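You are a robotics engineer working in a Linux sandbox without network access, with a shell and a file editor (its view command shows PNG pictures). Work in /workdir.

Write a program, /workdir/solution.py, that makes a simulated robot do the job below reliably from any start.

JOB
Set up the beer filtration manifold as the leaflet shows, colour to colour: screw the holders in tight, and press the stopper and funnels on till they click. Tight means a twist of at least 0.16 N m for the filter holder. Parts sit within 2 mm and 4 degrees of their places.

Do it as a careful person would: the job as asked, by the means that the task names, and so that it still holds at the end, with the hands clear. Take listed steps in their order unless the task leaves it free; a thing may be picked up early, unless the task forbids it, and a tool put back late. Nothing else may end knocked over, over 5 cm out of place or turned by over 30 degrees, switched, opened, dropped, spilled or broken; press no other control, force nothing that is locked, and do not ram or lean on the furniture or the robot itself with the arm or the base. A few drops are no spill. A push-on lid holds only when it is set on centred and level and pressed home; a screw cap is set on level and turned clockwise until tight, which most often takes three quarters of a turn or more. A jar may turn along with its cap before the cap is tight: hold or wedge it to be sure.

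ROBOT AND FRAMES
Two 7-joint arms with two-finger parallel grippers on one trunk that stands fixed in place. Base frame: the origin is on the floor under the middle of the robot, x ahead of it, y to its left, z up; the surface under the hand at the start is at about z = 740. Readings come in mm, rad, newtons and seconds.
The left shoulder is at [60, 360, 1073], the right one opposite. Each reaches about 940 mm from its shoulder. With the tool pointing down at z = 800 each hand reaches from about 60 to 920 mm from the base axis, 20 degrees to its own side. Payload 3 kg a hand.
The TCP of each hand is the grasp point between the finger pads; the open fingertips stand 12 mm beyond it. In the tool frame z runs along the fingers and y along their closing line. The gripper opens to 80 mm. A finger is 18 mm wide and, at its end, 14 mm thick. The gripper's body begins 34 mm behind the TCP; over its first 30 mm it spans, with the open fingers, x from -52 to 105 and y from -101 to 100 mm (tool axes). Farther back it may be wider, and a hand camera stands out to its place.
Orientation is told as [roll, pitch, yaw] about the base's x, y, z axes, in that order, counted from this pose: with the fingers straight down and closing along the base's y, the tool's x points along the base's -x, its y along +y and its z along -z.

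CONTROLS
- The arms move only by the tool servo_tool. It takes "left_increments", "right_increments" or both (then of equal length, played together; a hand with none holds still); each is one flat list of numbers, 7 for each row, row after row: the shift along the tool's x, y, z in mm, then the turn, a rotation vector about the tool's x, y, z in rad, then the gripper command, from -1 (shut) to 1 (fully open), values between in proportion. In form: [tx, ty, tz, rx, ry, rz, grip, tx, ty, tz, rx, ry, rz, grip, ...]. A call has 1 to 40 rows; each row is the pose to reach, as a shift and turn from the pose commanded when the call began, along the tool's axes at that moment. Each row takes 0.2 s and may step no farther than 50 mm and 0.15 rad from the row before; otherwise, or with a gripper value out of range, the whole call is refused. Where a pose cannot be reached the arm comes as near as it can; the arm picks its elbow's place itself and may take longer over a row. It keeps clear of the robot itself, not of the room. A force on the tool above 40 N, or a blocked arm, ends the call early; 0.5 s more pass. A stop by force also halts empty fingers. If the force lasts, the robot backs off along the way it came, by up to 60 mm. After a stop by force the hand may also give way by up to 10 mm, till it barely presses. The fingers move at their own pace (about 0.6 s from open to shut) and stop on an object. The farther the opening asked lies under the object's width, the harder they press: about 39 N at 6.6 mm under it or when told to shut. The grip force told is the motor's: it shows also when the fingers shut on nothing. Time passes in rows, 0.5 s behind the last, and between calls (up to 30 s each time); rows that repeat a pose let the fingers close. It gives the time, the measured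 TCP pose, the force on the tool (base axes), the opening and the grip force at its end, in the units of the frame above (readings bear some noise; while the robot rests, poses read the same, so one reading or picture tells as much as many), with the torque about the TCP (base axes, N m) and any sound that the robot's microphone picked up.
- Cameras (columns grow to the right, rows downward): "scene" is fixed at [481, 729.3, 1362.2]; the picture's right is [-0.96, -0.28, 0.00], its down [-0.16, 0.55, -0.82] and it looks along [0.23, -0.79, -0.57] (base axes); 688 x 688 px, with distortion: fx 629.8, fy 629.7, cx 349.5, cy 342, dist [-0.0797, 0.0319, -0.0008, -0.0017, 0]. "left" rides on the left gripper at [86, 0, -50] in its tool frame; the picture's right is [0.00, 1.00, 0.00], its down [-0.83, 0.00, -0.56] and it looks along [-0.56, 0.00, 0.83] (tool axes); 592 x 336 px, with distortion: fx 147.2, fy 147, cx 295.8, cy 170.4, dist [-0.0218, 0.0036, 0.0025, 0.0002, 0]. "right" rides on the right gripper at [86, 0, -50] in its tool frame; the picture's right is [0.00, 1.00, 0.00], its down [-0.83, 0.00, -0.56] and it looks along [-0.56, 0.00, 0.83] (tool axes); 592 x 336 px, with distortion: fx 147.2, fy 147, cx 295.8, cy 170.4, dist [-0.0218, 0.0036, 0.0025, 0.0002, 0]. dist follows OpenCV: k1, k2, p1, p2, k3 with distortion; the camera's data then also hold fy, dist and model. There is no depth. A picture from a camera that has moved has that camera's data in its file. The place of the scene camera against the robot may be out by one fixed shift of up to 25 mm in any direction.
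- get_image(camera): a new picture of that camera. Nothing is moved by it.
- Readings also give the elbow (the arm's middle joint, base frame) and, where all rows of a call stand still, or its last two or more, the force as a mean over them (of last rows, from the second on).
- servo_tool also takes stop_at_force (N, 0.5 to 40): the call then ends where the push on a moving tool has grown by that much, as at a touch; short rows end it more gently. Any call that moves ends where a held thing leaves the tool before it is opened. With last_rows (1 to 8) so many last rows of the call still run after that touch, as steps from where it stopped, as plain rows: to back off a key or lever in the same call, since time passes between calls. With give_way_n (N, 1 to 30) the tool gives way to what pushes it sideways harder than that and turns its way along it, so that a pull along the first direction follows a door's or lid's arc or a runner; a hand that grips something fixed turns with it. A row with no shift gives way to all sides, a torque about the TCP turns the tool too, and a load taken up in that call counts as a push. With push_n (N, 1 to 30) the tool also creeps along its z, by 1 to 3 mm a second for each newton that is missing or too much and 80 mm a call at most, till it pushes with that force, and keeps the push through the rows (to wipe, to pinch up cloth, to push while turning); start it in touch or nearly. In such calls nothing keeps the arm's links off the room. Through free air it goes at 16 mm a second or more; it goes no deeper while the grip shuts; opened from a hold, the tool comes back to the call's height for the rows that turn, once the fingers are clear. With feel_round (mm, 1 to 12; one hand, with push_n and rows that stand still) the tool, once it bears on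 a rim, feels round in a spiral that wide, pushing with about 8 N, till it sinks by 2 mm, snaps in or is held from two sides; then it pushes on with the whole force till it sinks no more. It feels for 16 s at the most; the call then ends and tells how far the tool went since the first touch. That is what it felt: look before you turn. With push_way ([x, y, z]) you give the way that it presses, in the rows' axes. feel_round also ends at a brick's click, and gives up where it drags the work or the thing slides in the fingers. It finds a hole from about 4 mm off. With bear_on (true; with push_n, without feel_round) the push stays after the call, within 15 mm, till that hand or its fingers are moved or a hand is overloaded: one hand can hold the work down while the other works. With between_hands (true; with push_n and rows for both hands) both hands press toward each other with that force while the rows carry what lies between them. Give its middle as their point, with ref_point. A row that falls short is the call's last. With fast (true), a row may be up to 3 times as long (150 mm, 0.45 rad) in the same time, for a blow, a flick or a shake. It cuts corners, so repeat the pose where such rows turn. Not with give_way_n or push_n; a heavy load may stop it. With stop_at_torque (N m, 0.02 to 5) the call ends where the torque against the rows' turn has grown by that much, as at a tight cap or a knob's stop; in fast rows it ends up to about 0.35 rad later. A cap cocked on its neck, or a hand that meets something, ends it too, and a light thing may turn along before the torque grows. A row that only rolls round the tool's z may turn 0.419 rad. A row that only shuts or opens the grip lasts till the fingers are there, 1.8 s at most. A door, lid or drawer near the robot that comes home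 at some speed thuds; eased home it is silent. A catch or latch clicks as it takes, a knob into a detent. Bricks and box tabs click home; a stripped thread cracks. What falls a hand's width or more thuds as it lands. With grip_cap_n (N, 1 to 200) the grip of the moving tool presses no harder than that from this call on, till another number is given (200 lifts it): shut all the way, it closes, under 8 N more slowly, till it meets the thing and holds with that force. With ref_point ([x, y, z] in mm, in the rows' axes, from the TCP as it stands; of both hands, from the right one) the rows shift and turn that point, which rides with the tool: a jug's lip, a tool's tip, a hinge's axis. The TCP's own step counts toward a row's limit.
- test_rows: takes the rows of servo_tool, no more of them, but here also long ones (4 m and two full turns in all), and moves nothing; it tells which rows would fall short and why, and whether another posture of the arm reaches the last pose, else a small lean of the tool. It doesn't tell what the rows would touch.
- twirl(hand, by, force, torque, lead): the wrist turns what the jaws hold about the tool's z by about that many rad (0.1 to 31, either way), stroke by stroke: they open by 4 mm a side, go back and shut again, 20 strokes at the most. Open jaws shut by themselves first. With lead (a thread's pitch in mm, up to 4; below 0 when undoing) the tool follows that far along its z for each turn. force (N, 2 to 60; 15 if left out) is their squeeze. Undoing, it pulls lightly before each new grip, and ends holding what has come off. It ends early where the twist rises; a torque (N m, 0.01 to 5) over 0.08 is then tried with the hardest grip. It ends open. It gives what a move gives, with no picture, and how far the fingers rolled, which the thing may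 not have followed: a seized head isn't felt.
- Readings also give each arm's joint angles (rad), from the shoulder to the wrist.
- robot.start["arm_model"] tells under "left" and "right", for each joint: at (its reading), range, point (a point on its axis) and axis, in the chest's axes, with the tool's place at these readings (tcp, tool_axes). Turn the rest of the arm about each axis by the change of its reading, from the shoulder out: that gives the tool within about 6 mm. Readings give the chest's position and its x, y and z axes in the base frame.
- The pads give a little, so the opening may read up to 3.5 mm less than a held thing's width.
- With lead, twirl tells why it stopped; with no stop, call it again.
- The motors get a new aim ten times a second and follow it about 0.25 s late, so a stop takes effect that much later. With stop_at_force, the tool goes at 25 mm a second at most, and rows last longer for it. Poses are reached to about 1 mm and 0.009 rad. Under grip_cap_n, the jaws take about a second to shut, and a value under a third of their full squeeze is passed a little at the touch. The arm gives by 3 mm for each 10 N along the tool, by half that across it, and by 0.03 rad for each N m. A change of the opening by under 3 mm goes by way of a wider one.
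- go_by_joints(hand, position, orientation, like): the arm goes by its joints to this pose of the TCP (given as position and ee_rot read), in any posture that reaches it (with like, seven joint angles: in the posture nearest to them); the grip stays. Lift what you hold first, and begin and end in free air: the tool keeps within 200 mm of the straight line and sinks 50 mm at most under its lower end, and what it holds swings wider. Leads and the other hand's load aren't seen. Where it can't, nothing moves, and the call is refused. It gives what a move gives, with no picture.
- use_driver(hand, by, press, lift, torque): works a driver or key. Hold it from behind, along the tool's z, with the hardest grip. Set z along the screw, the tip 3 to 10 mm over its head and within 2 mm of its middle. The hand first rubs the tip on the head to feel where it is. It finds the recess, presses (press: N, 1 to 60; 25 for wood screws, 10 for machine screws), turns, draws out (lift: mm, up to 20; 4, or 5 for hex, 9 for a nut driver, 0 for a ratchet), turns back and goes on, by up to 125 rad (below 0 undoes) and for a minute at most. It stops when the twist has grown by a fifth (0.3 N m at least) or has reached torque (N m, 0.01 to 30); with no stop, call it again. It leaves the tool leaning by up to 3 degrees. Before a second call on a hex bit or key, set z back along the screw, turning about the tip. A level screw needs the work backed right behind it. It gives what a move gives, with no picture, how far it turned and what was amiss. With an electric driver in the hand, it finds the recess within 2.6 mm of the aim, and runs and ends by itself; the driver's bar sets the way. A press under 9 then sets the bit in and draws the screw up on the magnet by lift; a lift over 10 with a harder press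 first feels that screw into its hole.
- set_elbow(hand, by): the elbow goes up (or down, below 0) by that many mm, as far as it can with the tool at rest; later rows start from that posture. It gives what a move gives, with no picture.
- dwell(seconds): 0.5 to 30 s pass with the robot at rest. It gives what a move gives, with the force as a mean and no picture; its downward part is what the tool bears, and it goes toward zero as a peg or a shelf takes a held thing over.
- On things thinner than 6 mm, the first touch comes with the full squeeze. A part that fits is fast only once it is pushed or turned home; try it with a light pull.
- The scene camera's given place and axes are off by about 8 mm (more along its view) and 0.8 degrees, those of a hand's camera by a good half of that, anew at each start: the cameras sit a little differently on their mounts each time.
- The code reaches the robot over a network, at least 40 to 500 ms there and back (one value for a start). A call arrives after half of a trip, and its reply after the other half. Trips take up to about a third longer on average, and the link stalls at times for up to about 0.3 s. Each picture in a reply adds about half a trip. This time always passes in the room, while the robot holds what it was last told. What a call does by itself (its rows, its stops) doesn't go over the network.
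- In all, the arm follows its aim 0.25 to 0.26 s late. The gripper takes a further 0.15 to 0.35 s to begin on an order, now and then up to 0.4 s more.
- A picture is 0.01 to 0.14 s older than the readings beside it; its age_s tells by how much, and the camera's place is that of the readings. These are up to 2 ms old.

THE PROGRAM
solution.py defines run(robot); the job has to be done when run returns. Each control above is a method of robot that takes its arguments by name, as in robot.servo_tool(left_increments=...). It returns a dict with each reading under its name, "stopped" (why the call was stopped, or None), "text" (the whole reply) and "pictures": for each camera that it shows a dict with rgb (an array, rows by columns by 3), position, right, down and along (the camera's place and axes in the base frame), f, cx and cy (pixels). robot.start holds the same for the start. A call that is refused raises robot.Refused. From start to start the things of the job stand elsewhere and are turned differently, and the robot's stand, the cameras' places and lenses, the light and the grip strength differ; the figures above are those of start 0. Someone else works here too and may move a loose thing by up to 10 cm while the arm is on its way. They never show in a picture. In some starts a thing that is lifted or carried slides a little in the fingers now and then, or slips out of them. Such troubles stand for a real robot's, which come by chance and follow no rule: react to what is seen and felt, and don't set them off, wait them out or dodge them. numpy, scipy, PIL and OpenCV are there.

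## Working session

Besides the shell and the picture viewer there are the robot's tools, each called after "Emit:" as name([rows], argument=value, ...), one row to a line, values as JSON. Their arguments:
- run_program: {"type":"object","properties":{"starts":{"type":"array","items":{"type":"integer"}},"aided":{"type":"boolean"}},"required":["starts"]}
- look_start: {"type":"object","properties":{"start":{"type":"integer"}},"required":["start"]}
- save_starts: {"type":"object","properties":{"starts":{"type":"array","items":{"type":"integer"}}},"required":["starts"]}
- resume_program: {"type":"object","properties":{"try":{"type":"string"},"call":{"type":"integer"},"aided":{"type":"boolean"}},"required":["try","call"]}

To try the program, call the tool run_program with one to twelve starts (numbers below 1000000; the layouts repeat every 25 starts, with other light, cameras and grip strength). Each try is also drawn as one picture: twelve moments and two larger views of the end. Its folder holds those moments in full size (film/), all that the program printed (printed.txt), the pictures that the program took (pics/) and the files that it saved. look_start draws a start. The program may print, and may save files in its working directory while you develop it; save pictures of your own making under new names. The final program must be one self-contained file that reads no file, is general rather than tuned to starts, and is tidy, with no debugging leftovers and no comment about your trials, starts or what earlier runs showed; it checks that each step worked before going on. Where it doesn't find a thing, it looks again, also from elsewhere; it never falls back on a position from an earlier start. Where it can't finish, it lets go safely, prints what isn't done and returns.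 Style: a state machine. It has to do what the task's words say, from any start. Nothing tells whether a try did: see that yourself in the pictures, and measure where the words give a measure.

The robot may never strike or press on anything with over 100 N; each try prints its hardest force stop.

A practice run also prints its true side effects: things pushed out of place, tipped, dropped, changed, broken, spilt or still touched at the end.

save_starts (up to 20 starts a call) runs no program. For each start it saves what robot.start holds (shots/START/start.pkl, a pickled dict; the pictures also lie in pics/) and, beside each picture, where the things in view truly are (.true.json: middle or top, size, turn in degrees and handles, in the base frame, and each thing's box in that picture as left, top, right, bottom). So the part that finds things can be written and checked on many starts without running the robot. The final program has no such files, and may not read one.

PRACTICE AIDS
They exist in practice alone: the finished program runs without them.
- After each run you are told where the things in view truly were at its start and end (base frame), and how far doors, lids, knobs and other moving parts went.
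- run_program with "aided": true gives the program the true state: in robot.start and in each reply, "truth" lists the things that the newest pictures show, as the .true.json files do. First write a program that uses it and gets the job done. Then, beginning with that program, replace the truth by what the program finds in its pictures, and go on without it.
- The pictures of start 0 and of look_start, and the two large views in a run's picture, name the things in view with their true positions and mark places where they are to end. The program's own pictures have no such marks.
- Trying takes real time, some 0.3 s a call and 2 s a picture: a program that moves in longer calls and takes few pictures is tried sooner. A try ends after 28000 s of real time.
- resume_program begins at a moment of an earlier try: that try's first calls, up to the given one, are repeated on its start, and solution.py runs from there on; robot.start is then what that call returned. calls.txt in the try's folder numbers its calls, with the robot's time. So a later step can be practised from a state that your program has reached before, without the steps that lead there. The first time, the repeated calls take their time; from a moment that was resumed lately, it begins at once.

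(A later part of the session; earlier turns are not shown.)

```bash
cd /workdir; ls; wc -l src/*.py; cat src/a_model.py
```

```text
dev
pics
runs
shots
solution.py
src
start0
  264 src/a_model.py
  483 src/b_sight.py
  317 src/c_move.py
  519 src/d_job.py
 1583 total
"""Sets up the beer filtration manifold as its leaflet shows.

The order is: holders, stopper, sintered discs, gaskets, funnels, lids. Lengths are in mm and
angles in rad, in the robot's base frame. Every part is round and is told by the middle of its top.
"""
from collections import namedtuple
from contextlib import suppress
from copy import copy
from functools import cached_property
from itertools import chain, islice, product

import cv2
import numpy as np
from scipy.optimize import differential_evolution, least_squares
from scipy.spatial.transform import Rotation

# ---------------------------------------------------------------------------- the things

BENCH = 740.0
PORT_TOP = BENCH + 72
PORTS = {"red": -95.0, "black": 0.0, "blue": 95.0}  # places along the manifold
STEEP = 0.7
UP = np.array([0.0, 0.0, 1.0])

# A circle round a thing's axis, z above its top. Its arc is in degrees from the side that faces
# the camera. A Look shows a colour there ("own": the thing's colour code); across an Edge the
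# channel falls outward by about that step.
Look = namedtuple("Look", "r z arc colour")
Edge = namedtuple("Edge", "r z arc channel step")
ROUND, NEAR, FAR = (0, 180), (0, 70), (110, 180)

# rest and home: the top's height over the bench before and after fitting; entry: how far over home the
# part first meets its seat. width and depth: what the fingers take hold of, and how far under the top their
# tips go; pat: their opening to press on the top. squeeze and press are in N; lean is the tool's most tilt.
# A kind that can topple has a body: cylinders from the top down, each as (radius, lower end, colour);
# band: how far under the top the middle of its own colour is.
Kind = namedtuple("Kind", "name radius height rest home entry width depth pat squeeze press lean looks edges body band",
                  defaults=[None, 0])

PORT_LOOKS = [Look(18.5, -11, (0, 50), "own"), Look(15.3, 0, ROUND, "grey"), Look(6, -3, ROUND, "dim")]
PORT_EDGES = [Edge(12.5, -2.6, ROUND, "light", -0.25)]

HOLDER = Kind("holder", 23, 46, 52, 100, 18, 46, 15, 24, 200, 6, 0.35,
              [Look(23, -19, (0, 50), "own"), Look(19, 0, ROUND, "grey"), Look(10, -2, ROUND, "grey"),
               Look(28, -28, NEAR, "white")],
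              [Edge(3.6, -2.7, ROUND, "light", -0.25), Edge(18.4, -1.0, FAR, "light", -0.3)],
              [(22.5, -11, "grey"), (23, -28, "own"), (12, -46, "grey")], 19)
STOPPER = Kind("stopper", 16, 30, 30, 88, 14, 32, 12, 3, 200, 22, 0.35,
               [Look(11, 0, ROUND, "black"), Look(16, -9, NEAR, "black"), Look(23, -3, (70, 180), "bench")],
               [Edge(15.7, -0.6, (55, 180), "light", -0.25)],
               [(16, -16, "own"), (11, -30, "own")], 13)
DISC = Kind("disc", 17.5, 7.5, 20.5, 104.6, 3, 35, 5.2, 3, 14, 5, 0.2,
            [Look(15, -1, ROUND, "mottled"), Look(10, -1, ROUND, "mottled"), Look(29, -4, ROUND, "plain")],
            [Edge(17.6, -0.7, (95, 180), "backing", -0.2), Edge(17.8, -6.0, (0, 85), "backing", -0.2)])
GASKET = Kind("gasket", 22.5, 5, 18, 105, 5, 45, 6, 38, 14, 5, 0.2,
              [Look(20.3, -2, ROUND, "orange"), Look(9, -2, ROUND, "uncoloured")],
              [Edge(22.3, -0.1, (95, 180), "warm", 0.35), Edge(22.5, -3.5, (0, 85), "warm", 0.35),
               Edge(18.4, -4, (95, 180), "warm", -0.3), Edge(18, -0.8, (0, 85), "warm", -0.35)])
FUNNEL = Kind("funnel", 28, 78, 78, 171, 12, 53, 17, 38, 200, 22, 0.35,
              [Look(28, -69, NEAR, "own"), Look(26.5, -35, NEAR, "grey"), Look(23, -1, ROUND, "grey"),
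               Look(36, -78, NEAR, "bench")],
              [Edge(27, -0.9, ROUND, "light", 0.17), Edge(24.2, -1, ROUND, "light", -0.15)],
              [(26.5, -60, "grey"), (28, -78, "own")], 69)
LID = Kind("lid", 28, 25, 25, 189, 7, 13.5, 11, 3, 200, 8, 0.5,
           [Look(23, -14.5, ROUND, "white"), Look(13, -14.5, ROUND, "white"), Look(35, -16, ROUND, "bench")],
           [Edge(27.8, -14.6, (95, 180), "light", 0.3), Edge(28.1, -16.6, (0, 85), "light", 0.3)])

STEPS = [(HOLDER, "blue"), (HOLDER, "red"), (STOPPER, "black"), (DISC, "blue"), (DISC, "red"),
         (GASKET, "blue"), (GASKET, "red"), (FUNNEL, "blue"), (FUNNEL, "red"), (LID, "blue"), (LID, "red")]
PLAINEST_FIRST = (HOLDER, FUNNEL, GASKET, DISC, STOPPER, LID)
COLOUR_CODED = (HOLDER, FUNNEL)
CLICKING = (STOPPER, FUNNEL)
LAID_ON = (DISC, GASKET, LID)  # held by their weight alone
ON_STANDS = (HOLDER, DISC, GASKET)  # on the socket block or on the drying board's rails
PLAIN_MATCH = {"disc": 0.25, "gasket": 0.28, "lid": 0.5}  # a match this good leaves no doubt
THREAD = 6  # how far a holder screws down
TIGHT = 0.24  # N m


class Part:
    """A part of the kit. Its top is None while its place isn't known; its port is set once it is fitted."""

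    def __init__(self, kind, colour=None):
        self.kind, self.colour = kind, colour
        self.top = self.port = None
        self.axis = UP  # None while it may lie at any height and slant
        self.last_seen = self.stand = None
        self.fallen = False
        self.ruled_out = []  # places where it was looked for in vain
        self.drags = []  # where it was dragged from, and which way
        self.past = []  # tops and axes with which it has lain toppled

    def __str__(self):
        return f"{self.colour} {self.kind.name}" if self.colour else self.kind.name

    def suits(self, kind, colour):
        return self.kind is kind and self.colour in (None, colour)

    def lose(self):
        if self.top is not None:
            self.last_seen, self.top = self.top, None

    def doubt(self):
        """Keeps of the part's pose only a point to look at: its top, or one over its colour if it has toppled."""
        if self.top is not None:
            shift = self.kind.radius * UP - self.kind.band * self.axis if self.toppled else 0
            self.top = self.last_seen = self.top + shift
        self.fallen, self.axis, self.port = True, None, None

    def laid(self, spot, axis):
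        """The part as it would be if it rested on this spot of the bench with this axis."""
        part = copy(self)
        part.axis = axis
        part.top = np.r_[spot + axis[:2] * self.kind.height / 2, BENCH + rest_height(self.kind, part.slant)]
        return part

    @property
    def slant(self):
        return np.arccos(np.clip(self.axis[2], -1, 1))

    @property
    def toppled(self):
        return self.axis is not None and self.axis[2] < 0.8

    @property
    def upside_down(self):
        return self.toppled and self.axis[2] < -0.8

    @property
    def tilts(self):
        """The tilts of the tool against the part's axis that are worth trying to take it as it is, the best first."""
        if self.toppled:
            return list(np.outer(self.slant + np.array([0, -0.3, 0.3]), (-1, 1)).ravel())
        return [tilt for tilt in (0, -0.1, 0.1, -0.2, 0.2, -0.35, 0.35, -0.5, 0.5) if abs(tilt) <= self.kind.lean]

    @property
    def turns(self):
        """The slants nearer upright that a toppled part can be set down with: on its side, on its foot, or leaning."""
        if self.upside_down:
            return [1.77]
        (radius, lower, _), (foot_radius, foot, _) = self.kind.body[-2:]
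        leaning = np.arctan2(lower - foot, radius - foot_radius)
        return [0.0, leaning] if self.slant > leaning + 0.2 else [0.0]

    @property
    def lies_as_before(self):
        return any(np.linalg.norm(top - self.top) < 50 and axis @ self.axis > 0.9 for top, axis in self.past)

    @property
    def depth(self):
        """A part that has left its stand leaves no room for the fingertips under it."""
        if self.upside_down:
            return max(self.kind.depth, self.kind.height - 24)
        return min(self.kind.depth, self.kind.height - 1.3) if self.fallen else self.kind.depth

    @property
    def crest(self):
        """The point to press on to drag the part."""
        if self.toppled and not self.upside_down:
            return self.top - self.axis * self.kind.height * 0.4 + self.kind.radius * UP
        return self.top + self.kind.height * UP * self.upside_down

    @property
    def post(self):
        """The upright cylinder (x, y, radius, top) that stands for the part as an obstacle."""
        x, y, z = self.crest
        return np.array([x, y, self.kind.radius + self.toppled * self.kind.height / 4, z + 5 * self.toppled])

    def strikes(self, spot):
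        """How often the part was looked for in vain at this spot."""
        return sum(np.linalg.norm(spot[:2] - place[:2]) < 15 for place in self.ruled_out)


# ---------------------------------------------------------------------------- geometry

def unit(v):
    return v / np.maximum(np.linalg.norm(v, axis=-1, keepdims=True), 1e-9)


def soft(x):
    """A soft step from 0 at x = -1 to 1 at x = 1."""
    return np.clip(0.5 + 0.5 * x, 0, 1)


def lattice(*axes):
    return np.stack(np.meshgrid(*axes, indexing="ij"), -1).reshape(-1, len(axes)).astype(float)


def spokes(angles):
    """Level unit vectors at these headings."""
    return np.stack([np.cos(angles), np.sin(angles), np.zeros_like(angles)], -1)


def heading(v):
    return np.arctan2(v[..., 1], v[..., 0])


def arc_angles(arc, count):
    half = np.radians(arc[0] + (np.arange(count) + 0.5) * (arc[1] - arc[0]) / count)
    return np.r_[-half, half]


def tool_axes(yaw, tilt, roll=0.0):
    return Rotation.from_euler("xyz", [roll, tilt, yaw]).as_matrix() * [-1, 1, -1]


def upright_frame(axis):
    """The least turn that takes the vertical to this axis."""
    return Rotation.align_vectors([axis], [UP])[0].as_matrix()


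def rest_height(kind, slant):
    """How high the middle of a part's top is over the ground that it rests on with its axis at this slant."""
    body = kind.body or [(kind.radius, -kind.height, None)]
    rims = [(radius, z) for (radius, lower, _), (_, upper, _) in zip(body, [(0, 0, 0), *body]) for z in (upper, lower)]
    return (np.stack([np.sin(slant), -np.cos(slant)], -1) @ np.transpose(rims)).max(-1)


def gaps(points, posts):
    """How far each point is from the nearest of the posts: upright cylinders (x, y, radius, top)."""
    low, high = points.min(0), points.max(0)
    margin = posts[:, 2:3] + 30
    near = ((posts[:, :2] > low[:2] - margin) & (posts[:, :2] < high[:2] + margin)).all(1)
    posts = posts[near & (posts[:, 3] > low[2] - 30)]
    beside = np.hypot(points[:, :1] - posts[:, 0], points[:, 1:2] - posts[:, 1]) - posts[:, 2]
    return np.maximum(beside, points[:, 2:] - posts[:, 3]).min(1, initial=30.0)


def room(spots, posts):
    """How far each spot is from the nearest of the posts, seen from above."""
    return (np.linalg.norm(spots[..., None, :2] - posts[:, :2], axis=-1) - posts[:, 2]).min(-1)


def finger_outline(width, side):
    """The corners of one finger's pad and of its link, in the tool frame."""
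    inner = side * width / 2
    pad = lattice((-9, 9), (inner, inner + side * 14), (12, -7))
    return pad, np.vstack([pad[1::2], lattice((-11, 11), (inner + side * 18, inner + side * 38), (-34,))])


def hand_outline(width):
    """Points on the underside of the gripper, its camera and the wrist, in the tool frame."""
    across = np.linspace(-102, 102, 18)
    pieces = [lattice((-21, 0, 21), across, (-34,)), lattice((-25, 25), across, (-62,)),
              lattice((-30, 30), across, (-95,)), lattice((-52, -40), (-16, 0, 16), (-47, -82)),
              lattice((72, 90, 110), (-14, 14), (-44, -84)), lattice((40, 55), (-7, 7), (-70,)),
              lattice((-25, 25), (65, 88), (-108,))]
    ring = spokes(np.linspace(0, 2 * np.pi, 16, endpoint=False))
    pieces += [radius * ring - back * UP for radius, back in [(48, 108), (50, 145), (54, 180), (54, 215), (50, 250)]]
    for side in (-1, 1):
        pad, link = finger_outline(width, side)
        pieces += [pad, (pad[:4] + pad[4:]) / 2, (link[:4] + link[4:]) / 2]
    return np.vstack(pieces)


def grip_offset(depth, tilt, toppled):
    """Where a part's top lies in the frame of a tool that holds it this deep, tilted against the part's axis."""
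    up = tool_axes(0, tilt)[2]
    if toppled:
        return 4 * UP + depth * up
    tip = np.array([-np.clip(17 * up[0], -5, 5), 0, 12])
    return tip + up * (depth - (9 - abs(tip[0])) * abs(up[0]))
```

```bash
cd /workdir; cat src/b_sight.py
```

```text
# ---------------------------------------------------------------------------- seeing

def camera_axes(shot):
    u, _, v = np.linalg.svd(np.column_stack([shot["right"], shot["down"], shot["along"]]))
    return u @ v


class Mount:
    """Where a hand's camera really sits: its shift from the TCP and its turn, in its given axes."""

    def __init__(self, shot, tcp):
        self.given = np.r_[(shot["position"] - tcp) @ camera_axes(shot), 0, 0, 0]
        self.adopt(self.given)

    def adopt(self, values):
        self.shift, self.turn = values[:3], Rotation.from_rotvec(values[3:6]).as_matrix()

    def calibrate(self, sightings, middle, bearing):
        """Makes sightings (picture, place along the manifold, point) agree; gives the manifold's middle and bearing."""
        pictures, places, points = zip(*sightings)
        rays = np.array([unit((point - pic.origin) @ pic.axes) for pic, point in zip(pictures, points)])
        tcps, axes = np.array([pic.tcp for pic in pictures]), np.array([pic.given_axes for pic in pictures])
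        start = np.r_[self.given, middle, bearing]
        spread = np.r_[np.repeat([6, 0.008], 3), 20, 20, 0.1]

        def misfit(x):
            self.adopt(x)
            marks = np.r_[x[6:8], 0] + np.outer(places, spokes(x[8])) + np.array(points) * UP
            seen = (np.einsum("ni,nij->nj", marks - tcps, axes) - self.shift) @ self.turn
            return np.r_[(unit(seen) - rays).ravel() / 0.001, (x - start) / spread]

        best = least_squares(misfit, start, loss="soft_l1", x_scale=spread).x
        self.adopt(best)
        return best[6:8], best[8], np.median(abs(misfit(best)[:-9]))


class Picture:
    """A hand camera's picture. Its colours are told against the green of the bench."""

    def __init__(self, shot, mount, tcp, tool, width):
        self.shot, self.mount, self.given_axes = shot, mount, camera_axes(shot)
        self.tcp, self.tool, self.width = tcp, tool, width

    @property
    def origin(self):
        return self.tcp + self.given_axes @ self.mount.shift

    @property
    def axes(self):
        return self.given_axes @ self.mount.turn

    @cached_property
    def maps(self):
        rgb = cv2.GaussianBlur(self.shot["rgb"].astype(np.float32), (0, 0), 0.6)
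        log = np.log(rgb + 6)
        tone = np.dstack([log[..., 0] - log[..., 1], log[..., 2] - log[..., 1], log.mean(2)])
        bench = np.median(tone[(tone[..., 0] < -0.06) & (tone[..., 1] < 0.03) & (tone[..., 2] > 3.4)], axis=0)
        red, blue, light = np.moveaxis(tone - bench, 2, 0)
        greyness, tint = 0.87 * red + 0.49 * blue, np.hypot(red - 0.16, blue - 0.09)
        uncoloured = soft((0.33 - tint) / 0.06)
        black = uncoloured * soft((-0.75 - light) / 0.15)
        grey = soft((0.22 - tint) / 0.05) * soft((greyness - 0.085) / 0.03) * (1 - black)
        shade = cv2.dilate(light, np.ones((15, 15))) - light
        mottled = grey * soft((shade - 0.27) / 0.12)
        green = soft((0.085 - greyness) / 0.03) * soft((0.16 - np.hypot(red, blue)) / 0.04) * (1 - black)
        unspeckled = cv2.morphologyEx(light, cv2.MORPH_OPEN, cv2.getStructuringElement(cv2.MORPH_ELLIPSE, (5, 5)))
        return {"light": rgb.mean(2) / np.exp(bench[2]), "warm": (rgb[..., 0] - rgb[..., 2]) / np.exp(bench[2]),
                "bench": green, "backing": unspeckled + 0.4 * green,
                "grey": grey, "white": grey * soft((light + 0.1) / 0.12), "black": black,
                "rubber": uncoloured * soft((greyness - 0.08) / 0.03) * soft((-0.45 - light) / 0.15),
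                "dim": soft((shade - 0.3) / 0.1), "uncoloured": uncoloured,
                "mottled": mottled, "plain": uncoloured * (1 - mottled) * (1 - black),
                "red": soft((red - 0.55) / 0.15) * soft((blue + 0.2) / 0.1), "blue": soft((blue - red - 0.45) / 0.2),
                "orange": soft((-0.2 - blue) / 0.15) * soft((red - 0.3) / 0.1)}

    def project(self, points):
        x, y, z = np.float32(self.axes.T @ (points - self.origin).reshape(-1, 3).T)
        depth = np.maximum(z, 0.3 * np.sqrt(x * x + y * y) + 1e-6)
        x, y = x / depth, y / depth
        k1, k2, p1, p2, k3 = map(float, self.shot["dist"])
        r2 = x * x + y * y
        gain = 1 + r2 * (k1 + r2 * (k2 + r2 * k3)) + 2 * (p1 * y + p2 * x)
        pixels = [self.shot["f"] * (x * gain + p2 * r2) + self.shot["cx"],
                  self.shot["fy"] * (y * gain + p1 * r2) + self.shot["cy"]]
        return np.float32(np.stack(pixels, -1)).reshape(*points.shape[:-1], 2)

    def veil(self, posts=()):
        """An image that is NaN where the hand or one of the posts shows, and 0 elsewhere."""
        housing = lattice((-21, 21), (-104, 104), (-34, -48))
        hand = [housing, *finger_outline(self.width, 1), *finger_outline(self.width, -1)]
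        outlines = [self.project(self.tcp + piece @ self.tool.T) for piece in hand]
        if len(posts):
            circle = spokes(np.linspace(0, 2 * np.pi, 14, endpoint=False))
            tops = posts[:, None, [0, 1, 3]] + posts[:, None, 2:3] * circle
            feet = tops * [1, 1, 0] + BENCH * UP
            outlines += list(self.project(np.hstack([tops, feet])))
        covered = np.zeros(self.shot["rgb"].shape[:2], np.uint8)
        for outline in outlines:
            cv2.fillConvexPoly(covered, cv2.convexHull(outline.round().astype(np.int32)), 1)
        return np.where(cv2.dilate(covered, np.ones((3, 3))), np.float32("nan"), np.float32(0))

    def sample(self, image, points):
        """The image's values at these points (rows of points), NaN outside it."""
        pixels = self.project(points).reshape(-1, points.shape[-2], 2)
        values = [cv2.remap(image, pixels[k:k + 30000], None, cv2.INTER_LINEAR, borderValue=np.nan)
                  for k in range(0, len(pixels), 30000)]
        return np.vstack(values).reshape(points.shape[:-1])

    def likeness(self, looks, colour, tops, veil):
        """How much a thing with these looks seems to stand at each of the tops, and how well it would show."""
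        sight = self.origin - tops
        weight = np.minimum(1, (250 / np.linalg.norm(sight, axis=1)) ** 2)
        if looks[0].colour == "own":
            weight *= np.hypot(sight[:, 0], sight[:, 1]) > looks[0].r + 0.25 * sight[:, 2]
        facing, score = np.exp(1j * heading(sight)), np.ones(len(tops))
        shares = []
        for look in looks:
            rim = look.r * facing[:, None] * np.exp(1j * arc_angles(look.arc, 6))
            points = tops[:, None] + np.stack([rim.real, rim.imag, np.full(rim.shape, look.z)], -1)
            values = self.sample(self.maps[colour if look.colour == "own" else look.colour] + veil, points)
            shown = np.isfinite(values).sum(1)
            score *= np.minimum(1, (np.nansum(values, 1) + 0.1) / (0.85 * shown + 0.1))
            shares.append(shown / values.shape[1])
        return score, weight * shares[0] * np.mean(shares, 0)

    def fit(self, edges, top, reach, posts=(), axis=UP):
        """Shifts a thing across its axis, by up to reach, onto its edges. Gives its top and the share that agrees."""
        frame, veil = upright_frame(axis), self.veil(posts)
        images = [self.maps[edge.channel] + veil for edge in edges]
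        span = max(0.7, 0.9 * np.linalg.norm(self.origin - top) / self.shot["f"])
        facing = heading((self.origin - top) @ frame)
        normals = [spokes(facing + arc_angles(edge.arc, (edge.arc[1] - edge.arc[0]) // 5)) for edge in edges]

        def contrast(shift, outward):
            steps = []
            for edge, normal, image in zip(edges, normals, images):
                circles = (shift + edge.z * UP + (edge.r + outward + side) * normal for side in (-span, span))
                inside, outside = (self.sample(image, top + circle @ frame.T) for circle in circles)
                steps.append((inside - outside) / edge.step)
            return np.concatenate(steps, -1)

        shifts = lattice(*2 * [np.arange(-reach, reach + 0.1, 0.8)], (0,))
        top = top + frame @ shifts[np.nansum(np.tanh(contrast(shifts[:, None], 0)), 1).argmax()]
        design = np.vstack(normals) + UP
        outward = np.linspace(-1.6, 1.6, 17) * span
        for _ in range(2):
            profile = contrast(0, outward[:, None, None])
            shown = np.isfinite(profile).all(0)
            profile = np.where(shown, profile, 0)
            peak = np.maximum(profile - 0.7 * profile.max(0), 0) + 1e-9
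            offset = outward @ peak / peak.sum(0)
            trust = np.clip(profile.max(0), 0, 1) * (abs(outward[profile.argmax(0)]) < outward[-1])
            change = np.zeros(3)
            for _ in range(6):
                weight = trust / (1 + ((offset - design @ change) / (0.5 * span)) ** 2)
                change = np.linalg.solve(design.T @ (design * weight[:, None]) + np.diag([0.1, 0.1, 4]),
                                         design.T @ (weight * offset))
            top = top + frame[:, :2] @ change[:2]
        return top, weight.sum() / max(shown.sum(), 0.6 * len(shown))


def nearest(pictures, spot, count):
    return sorted(pictures, key=lambda pic: np.linalg.norm(pic.origin - spot))[:count]


def triangulate(pictures, edges, top, reach, posts, axis):
    """How well the pictures agree on a thing with this axis near top, and where its top is."""
    tops, shares = zip(*(pic.fit(edges, top, reach, posts, axis) for pic in pictures))
    rays = unit(np.array(tops) - [pic.origin for pic in pictures])
    across = [share ** 2 * (np.eye(3) - np.outer(ray, ray)) + 1e-4 * np.eye(3) for ray, share in zip(rays, shares)]
    top = np.linalg.solve(sum(across), sum(a @ t for a, t in zip(across, tops)))
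    misses = np.linalg.norm(np.cross(tops - top, rays), axis=1)
    return np.mean(shares / (1 + (misses / 2) ** 2)), top


def find_pose(pictures, edges, top, posts):
    """The agreement, top and axis of a thing near top that may lie at any height, slanted by up to 35 degrees."""
    slope, best = np.zeros(2), None
    for step, count, reach in [(0.22, 2, 14), (0.1, 1, 3), (0.05, 1, 2)]:
        slopes = slope + step * lattice(*2 * [np.arange(-count, count + 1)])
        trials = [(*triangulate(pictures, edges, top, reach, posts, unit(np.r_[s, 1])), s) for s in slopes]
        best, top, slope = max(trials, key=lambda trial: trial[0])
    return best, top, unit(np.r_[slope * (np.linalg.norm(slope) > 0.08), 1])


def first_hits(body, origins, rays, tops, axes):
    """For each pose of a body and each ray, the index of the cylinder that the ray meets first, or -1."""
    start = origins - tops[:, None]
    height, climb = np.einsum("nrj,nj->nr", start, axes), axes @ rays.T + 1e-6
    a, b, c = 1.0001 - climb ** 2, (start * rays).sum(2) - height * climb, (start ** 2).sum(2) - height ** 2
    entries, upper = [np.full(a.shape, 1e5)], 0
    for radius, lower, _ in body:
        half = np.sqrt(np.maximum(b * b - a * (c - radius ** 2), 0))
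        ends = (upper - height) / climb, (lower - height) / climb
        near, far = np.maximum((-b - half) / a, np.minimum(*ends)), np.minimum((half - b) / a, np.maximum(*ends))
        entries.append(np.where(near < far, near, np.inf))
        upper = lower
    return np.argmin(entries, 0) - 1


def fit_body(pictures, part, spot, posts, passes=3):
    """The agreement, top and axis of a part that may lie any way up, told from its patch of colour near this spot."""
    kind, reach = part.kind, 26
    spot = np.r_[spot[:2], BENCH + kind.radius]
    grid = lattice(*2 * [np.linspace(-1, 1, 36) * (reach + 0.7 * kind.height)])
    seen = []
    for pic in pictures:
        points, veil = spot + grid @ upright_frame(unit(pic.origin - spot))[:, :2].T, pic.veil(posts)
        colours = [pic.sample(pic.maps[name] + veil, points) for name in (part.colour or "rubber", "grey")]
        seen.append(np.column_stack([np.tile(pic.origin, (len(points), 1)), unit(points - pic.origin), *colours]))
    seen = np.float32(np.vstack(seen))
    seen = seen[np.isfinite(seen).all(1)]
    origins, rays, own, grey = seen[:, :3], seen[:, 3:6], seen[:, 6], seen[:, 7]
    is_own, is_grey = (np.array([colour == name for *_, colour in kind.body] + [False]) for name in ("own", "grey"))

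    def pose(x, y, lift, bearing, slant):
        level = spokes(bearing) * np.sin(slant)[..., None]
        top = np.stack([spot[0] + x, spot[1] + y, BENCH + lift + rest_height(kind, slant)], -1) + level * kind.band
        return top, level + np.cos(slant)[..., None] * UP

    def cost(x):
        hits = first_hits(kind.body, origins, rays, *map(np.float32, pose(*x)))
        both = is_own[hits] @ own
        overlap = both / (is_own[hits].sum(1) + own.sum() - both + 5)
        return 0.01 * np.sqrt(x[2]) - overlap * (0.3 + 0.7 * (is_grey[hits] @ grey + 1) / (is_grey[hits].sum(1) + 1))

    postures = [((-4, 4), (0, 0.8)), ((-2, 2), (0.8, 2.3)), ((1, 5), (0.8, 2.3)), ((-4, 4), (2.3, np.pi))]
    fits = [differential_evolution(cost, [(-reach, reach), (-reach, reach), (0, 30), bearings, slants], popsize=12,
                                   maxiter=40, tol=0, seed=0, polish=False, updating="deferred", vectorized=True)
            for bearings, slants in postures]
    best = min(fits, key=lambda fit: fit.fun)
    if passes > 1 and np.linalg.norm(best.x[:2]) > reach / 2:
        return fit_body(pictures, part, spot[:2] + best.x[:2], posts, passes - 1)
    return -best.fun, *pose(*best.x)


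def make_out(pictures, part, posts):
    """The agreement, top and axis of a part that may have fallen, from close pictures of it."""
    kind, top = part.kind, part.top
    if kind.body and top[2] < PORT_TOP + 15:
        agreement, end, axis = fit_body(pictures, part, top, posts)
        if agreement > 0.4 and axis[2] < 0.8:
            return agreement, end, -UP if axis[2] < -0.96 else axis
        if agreement > 0.3:
            top = end
    agreement, top, axis = find_pose(pictures, kind.edges, top, posts)
    return agreement * (top[2] > BENCH + kind.height - 3), top, axis


def locate(pictures, looks, colour, z, area, posts=(), slack=0):
    """The likeliest tops at height z within the area (x0, x1, y0, y1), as (score, top), the best first."""
    cell = 4
    xs, ys = np.arange(*area[:2], cell), np.arange(*area[2:], cell)
    tops = lattice(xs, ys, (z,)).reshape(len(xs), len(ys), 3)
    veils = [pic.veil(posts) for pic in pictures]
    total, weights, hints = np.zeros((3, len(xs), len(ys)))
    first = looks[0]
    for pic, veil in zip(pictures, veils):
        plane = pic.sample(pic.maps[colour if first.colour == "own" else first.colour] + veil, tops + first.z * UP)
        hints += cv2.dilate(np.uint8(plane > 0.5), np.ones((2 * int((first.r + slack) / cell) + 3,) * 2))
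    live = hints >= min(2, len(pictures))
    if not live.any():
        return []
    for pic, veil in zip(pictures, veils):
        score, weight = np.zeros((2, len(xs), len(ys)))
        score[live], weight[live] = pic.likeness(looks, colour, tops[live], veil)
        total += weight * cv2.dilate(score * (weight > 0.03), np.ones((2 * (slack // cell) + 1,) * 2))
        weights += weight
    total = cv2.GaussianBlur(total / (weights + 0.15), (0, 0), 0.6 + slack / 8)
    found = []
    while len(found) < 12 and total.max() > 0.12:
        top = tops[np.unravel_index(total.argmax(), total.shape)]
        found.append((total.max(), top))
        total[np.linalg.norm(tops - top, axis=2) < 36] = 0
    return found


class Bench:
    """What is known to stand on the bench."""

    AREA = (220, 960, -680, 680)

    def __init__(self):
        self.middle = self.bearing = None
        self.parts = [Part(kind, colour if kind in COLOUR_CODED else None) for kind, colour in STEPS]
        self.leaflet = np.zeros((0, 4))

    @property
    def along(self):
        return spokes(self.bearing)[:2]

    @property
    def back(self):
        """The level direction across the manifold, away from the robot."""
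        across = np.array([self.along[1], -self.along[0]])
        return across * np.sign(across[0])

    def over(self, port, z):
        return np.r_[self.middle + PORTS[port] * self.along, z]

    def manifold(self):
        rows = [(s, 0, 17, 50) for s in np.linspace(-114, 114, 20)]
        rows += [(s, 0, 19, PORT_TOP - BENCH) for s in PORTS.values()]
        rows += [(s, t, 10, 60) for s in (-122, 122) for t in (-14, 0, 14)]
        rows += [(s, t, 13, 6) for s in (-110, 110) for t in (-40, -25, 25, 40)]
        rows += [(s, 0, 8, 42) for s in (-156, -146, -136, 134)]
        s, t, radius, height = np.array(rows, float).T
        return np.column_stack([self.middle + np.outer(s, self.along) + np.outer(t, self.back), radius, BENCH + height])

    @property
    def loose(self):
        return [part for part in self.parts if not part.port]

    def things(self, without=()):
        """The manifold and the parts as posts."""
        parts = [part.post for part in self.parts if part.top is not None and part not in without]
        return np.vstack([self.manifold(), *parts])

    def beside(self, part):
        """The things that might hide the part: those that aren't under it."""
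        posts = self.things(without=[part])
        under = (np.linalg.norm(posts[:, :2] - part.top[:2], axis=1) < 8) | (posts[:, 3] < part.top[2] - 10)
        return posts[~under]

    def stands(self):
        """The socket block and the drying board with its rails as posts, told from the parts that they bore."""
        holders, discs, gaskets = ([part.stand for part in self.parts if part.kind is kind and part.stand is not None]
                                   for kind in ON_STANDS)
        posts = [(*place, 43, BENCH + 24) for place in holders]
        if discs and len(gaskets) == 2:
            across = unit(gaskets[1] - gaskets[0])
            along = np.array([across[1], -across[0]])
            along *= np.sign(along @ (discs[0] - gaskets[0]))
            board = lattice(np.linspace(-27, 97, 9), np.linspace(-72, 72, 10))
            rails = lattice(np.arange(-27, 98, 5), (-42, 42))
            for places, radius, height in [(board, 11, 2.5), (rails, 6, 9.5)]:
                posts += [(*place, radius, BENCH + height) for place in np.mean(gaskets, 0) + places @ [along, across]]
        return np.array(posts).reshape(-1, 4)

    def posts(self, without=()):
        """All that the hand has to keep clear of."""
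        return np.vstack([self.things(without), self.stands(), self.leaflet])

    def free_spots(self, part):
        """Spots to set the part down on: first those that are near by, open and far from the bench's edge."""
        offsets = lattice(np.arange(-300, 301, 30), np.arange(-200, -59, 35))
        spots = self.middle + offsets @ [self.along, self.back]
        free, by_edge = room(spots, self.posts(without=[part])), np.maximum(0, -120 - offsets[:, 1])
        order = np.argsort(0.1 * np.linalg.norm(spots - part.top[:2], axis=1) + 0.7 * by_edge - np.minimum(free, 100))
        return [spots[k] for k in order[:16] if free[k] > part.kind.radius + 20]

    def ways_out(self, part):
        """Level shifts on which the part passes what is round it; those that end most in the open first."""
        posts, spine = self.posts(without=[part]), part.top - np.outer((0.25, 0.75), part.kind.height * part.axis)
        posts = posts[posts[:, 3] > part.top[2] - rest_height(part.kind, part.slant) - 1.5]
        lengths = (25, 45, 70, 110, 160, 220) if part.toppled else (25, 45, 70)
        shifts = np.vstack([length * spokes(np.arange(24) * np.pi / 12) for length in lengths])
        free = np.min([room(point + np.linspace(0, 1, 12)[:, None, None] * shifts, posts) for point in spine], 0)
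        passable = free.min(0) > min(free[0, 0], part.kind.radius) - 3
        ends = part.crest + shifts
        passable &= (abs((ends[:, :2] - self.middle) @ np.transpose([self.back, self.along])) < (210, 480)).all(1)
        for start, way in part.drags:
            if np.linalg.norm((start - part.crest)[:2]) < 12:
                passable &= unit(shifts) @ way < 0.9
        return [shifts[k] for k in np.argsort(-free[-1] - 0.1 * room(ends, self.manifold())) if passable[k]]

    def find_ports(self, pictures):
        """Looks for a red and a blue port at the manifold's length from each other."""
        reds, blues = (locate(pictures, PORT_LOOKS, colour, PORT_TOP, self.AREA, slack=8) for colour in ("red", "blue"))
        pairs = [(a * b, red, blue) for (a, red), (b, blue) in product(reds, blues)
                 if abs(np.linalg.norm(red - blue) - (PORTS["blue"] - PORTS["red"])) < 20]
        if pairs:
            _, red, blue = max(pairs, key=lambda pair: pair[0])
            self.middle, self.bearing = (red + blue)[:2] / 2, heading(blue - red)
        return bool(pairs)

    def calibrate(self, pictures):
        """Fits one hand's camera mount and the manifold's place to close pictures of the ports."""
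        for reach, count in [(18, 1), (12, 2), (8, 3), (8, len(pictures)), (2, len(pictures))]:
            sightings, misfit = [], np.inf
            for pic, port in product(pictures[:count], PORTS):
                top, share = pic.fit(PORT_EDGES, self.over(port, PORT_TOP), reach)
                if share > 0.55 and unit(pic.origin - top)[2] > STEEP:
                    sightings.append((pic, PORTS[port], top + PORT_EDGES[0].z * UP))
            if sightings:
                self.middle, self.bearing, misfit = pictures[0].mount.calibrate(sightings, self.middle, self.bearing)
        return len(sightings) >= 8 and misfit < 1.5

    def find_part(self, part, pictures):
        """Sets the top of a part that shows in these pictures."""
        kind, others = part.kind, self.things()
        area = (*self.AREA[:2], self.middle[1] - 580, self.middle[1] + 580)
        hiding = others if kind in ON_STANDS or part.fallen else np.vstack([others, self.stands()])
        if part.fallen and kind.body:
            patch = [Look(4, 0, ROUND, part.colour or "rubber")]
            for _, spot in locate(pictures, patch, None, BENCH + 25, area, hiding, 8)[:6]:
                if self.could_be(part, spot, others):
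                    agreement, top, axis = fit_body(nearest(pictures, spot, 5), part, spot, others)
                    if agreement > 0.35 and self.could_be(part, top - kind.band * axis, others):
                        part.top, part.axis = top, axis
                        return part.doubt()
                    part.ruled_out.append(spot)
        z = BENCH + ((kind.rest + kind.height) / 2 if part.fallen else kind.rest)
        found = locate(pictures, kind.looks, part.colour, z, area, hiding, 4 * part.fallen)
        least = 0.16 if part.fallen and part.colour else 0.25
        found = [(score, top) for score, top in found if score > least and self.could_be(part, top, others)]
        if part.last_seen is not None:
            found.sort(key=lambda pair: np.linalg.norm(pair[1] - part.last_seen) / 1000 - pair[0])
            if kind in LAID_ON:
                return self.confirm(part, pictures, found[:4], others)
        if found:
            self.settle(part, found[0][1])

    def confirm(self, part, pictures, found, others):
        """Takes that of the likely tops where the part's edges show best; the more pictures, the less will do."""
        best, chosen = PLAIN_MATCH[part.kind.name] * (1.1 - 0.06 * len(pictures)), None
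        for score, spot in found:
            agreement, top, _ = find_pose(nearest(pictures, spot, 3), part.kind.edges, spot, others)
            match = score * agreement - np.linalg.norm((top - part.last_seen)[:2]) / 3000
            if match > best and np.linalg.norm(top - spot) < 22 and self.could_be(part, top, others):
                best, chosen = match, top
        if chosen is None:
            return
        if part.fallen or abs(chosen[2] - BENCH - part.kind.rest) > 8:
            part.top, part.axis, part.fallen = chosen, None, True
        else:
            self.settle(part, np.r_[chosen[:2], BENCH + part.kind.rest])

    def could_be(self, part, spot, others):
        """Whether the part may be at this spot, for all that is known."""
        foot = np.array([[*spot[:2], BENCH]])
        if gaps(foot, others)[0] < part.kind.radius - 12 and not (part.fallen and gaps(foot + 10 * UP, others)[0] > -5):
            return False
        twins = [other for other in self.loose if other.kind is part.kind and other is not part]
        if any(twin.top is not None and np.linalg.norm((spot - twin.top)[:2]) < 20 for twin in twins):
            return False
        if part.last_seen is not None:
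            return part.strikes(spot) < 2 and gaps(foot + 25 * UP, self.leaflet)[0] > 0
        gaskets = [other.stand for other in self.parts if other.kind is GASKET and other.stand is not None]
        return part.kind is not DISC or any(abs(np.linalg.norm(spot[:2] - place) - 70) < 15 for place in gaskets)

    def settle(self, part, top):
        part.top = top
        if part.kind in ON_STANDS and not part.fallen:
            part.stand = top[:2]

    def take_stock(self, pictures):
        """Looks in these pictures for each part whose place isn't known; gives those still missing."""
        for part in sorted(self.parts, key=lambda part: (part.fallen, PLAINEST_FIRST.index(part.kind))):
            if part.top is None:
                self.find_part(part, pictures)
        return [part for part in self.parts if part.top is None]

    def update(self, pic, but):
        """Corrects the places of the loose parts that the picture shows closely, and forgets those that are gone."""
        for part in self.loose:
            if part is but or part.fallen or part.top is None or np.linalg.norm(pic.origin - part.top) > 220:
                continue
            others = self.beside(part)
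            top, share = pic.fit(part.kind.edges, part.top, 6, others)
            (score,), (weight,) = pic.likeness(part.kind.looks, part.colour, top[None], pic.veil(others))
            if weight > 0.6 and share > 0.6:
                self.settle(part, top)
            elif weight > 0.6 and share < 0.2 and score < 0.1:
                part.lose()

    def find_leaflet(self, pictures):
        """Models the wide pale patch behind the manifold as a slope that rises from its front edge."""
        cell = 12
        behind, beside = np.arange(40, 440, cell), np.arange(-480, 480, cell)
        places = self.middle + lattice(behind, beside) @ np.array([self.back, self.along])
        points = np.column_stack([places, np.full(len(places), BENCH)]).reshape(len(behind), -1, 3)
        bench, pale = np.zeros((2, *points.shape[:2]))
        for pic in pictures:
            veil = pic.veil(np.vstack([self.things(), self.stands()]))
            bench += np.nan_to_num(pic.sample(pic.maps["bench"] + veil, points))
            pale += np.nan_to_num(pic.sample(pic.maps["grey"] + veil, points))
        patch = cv2.morphologyEx(np.uint8(pale > 2 * bench + 0.5), cv2.MORPH_OPEN, np.ones((5, 9)))
        rise = np.cumsum(np.maximum.accumulate(patch, axis=0), axis=0).ravel() * cell * 1.45
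        posts = np.column_stack([places, np.full(len(places), 0.75 * cell), BENCH + np.minimum(rise, 300)])
        self.leaflet = posts[rise > 0]
```

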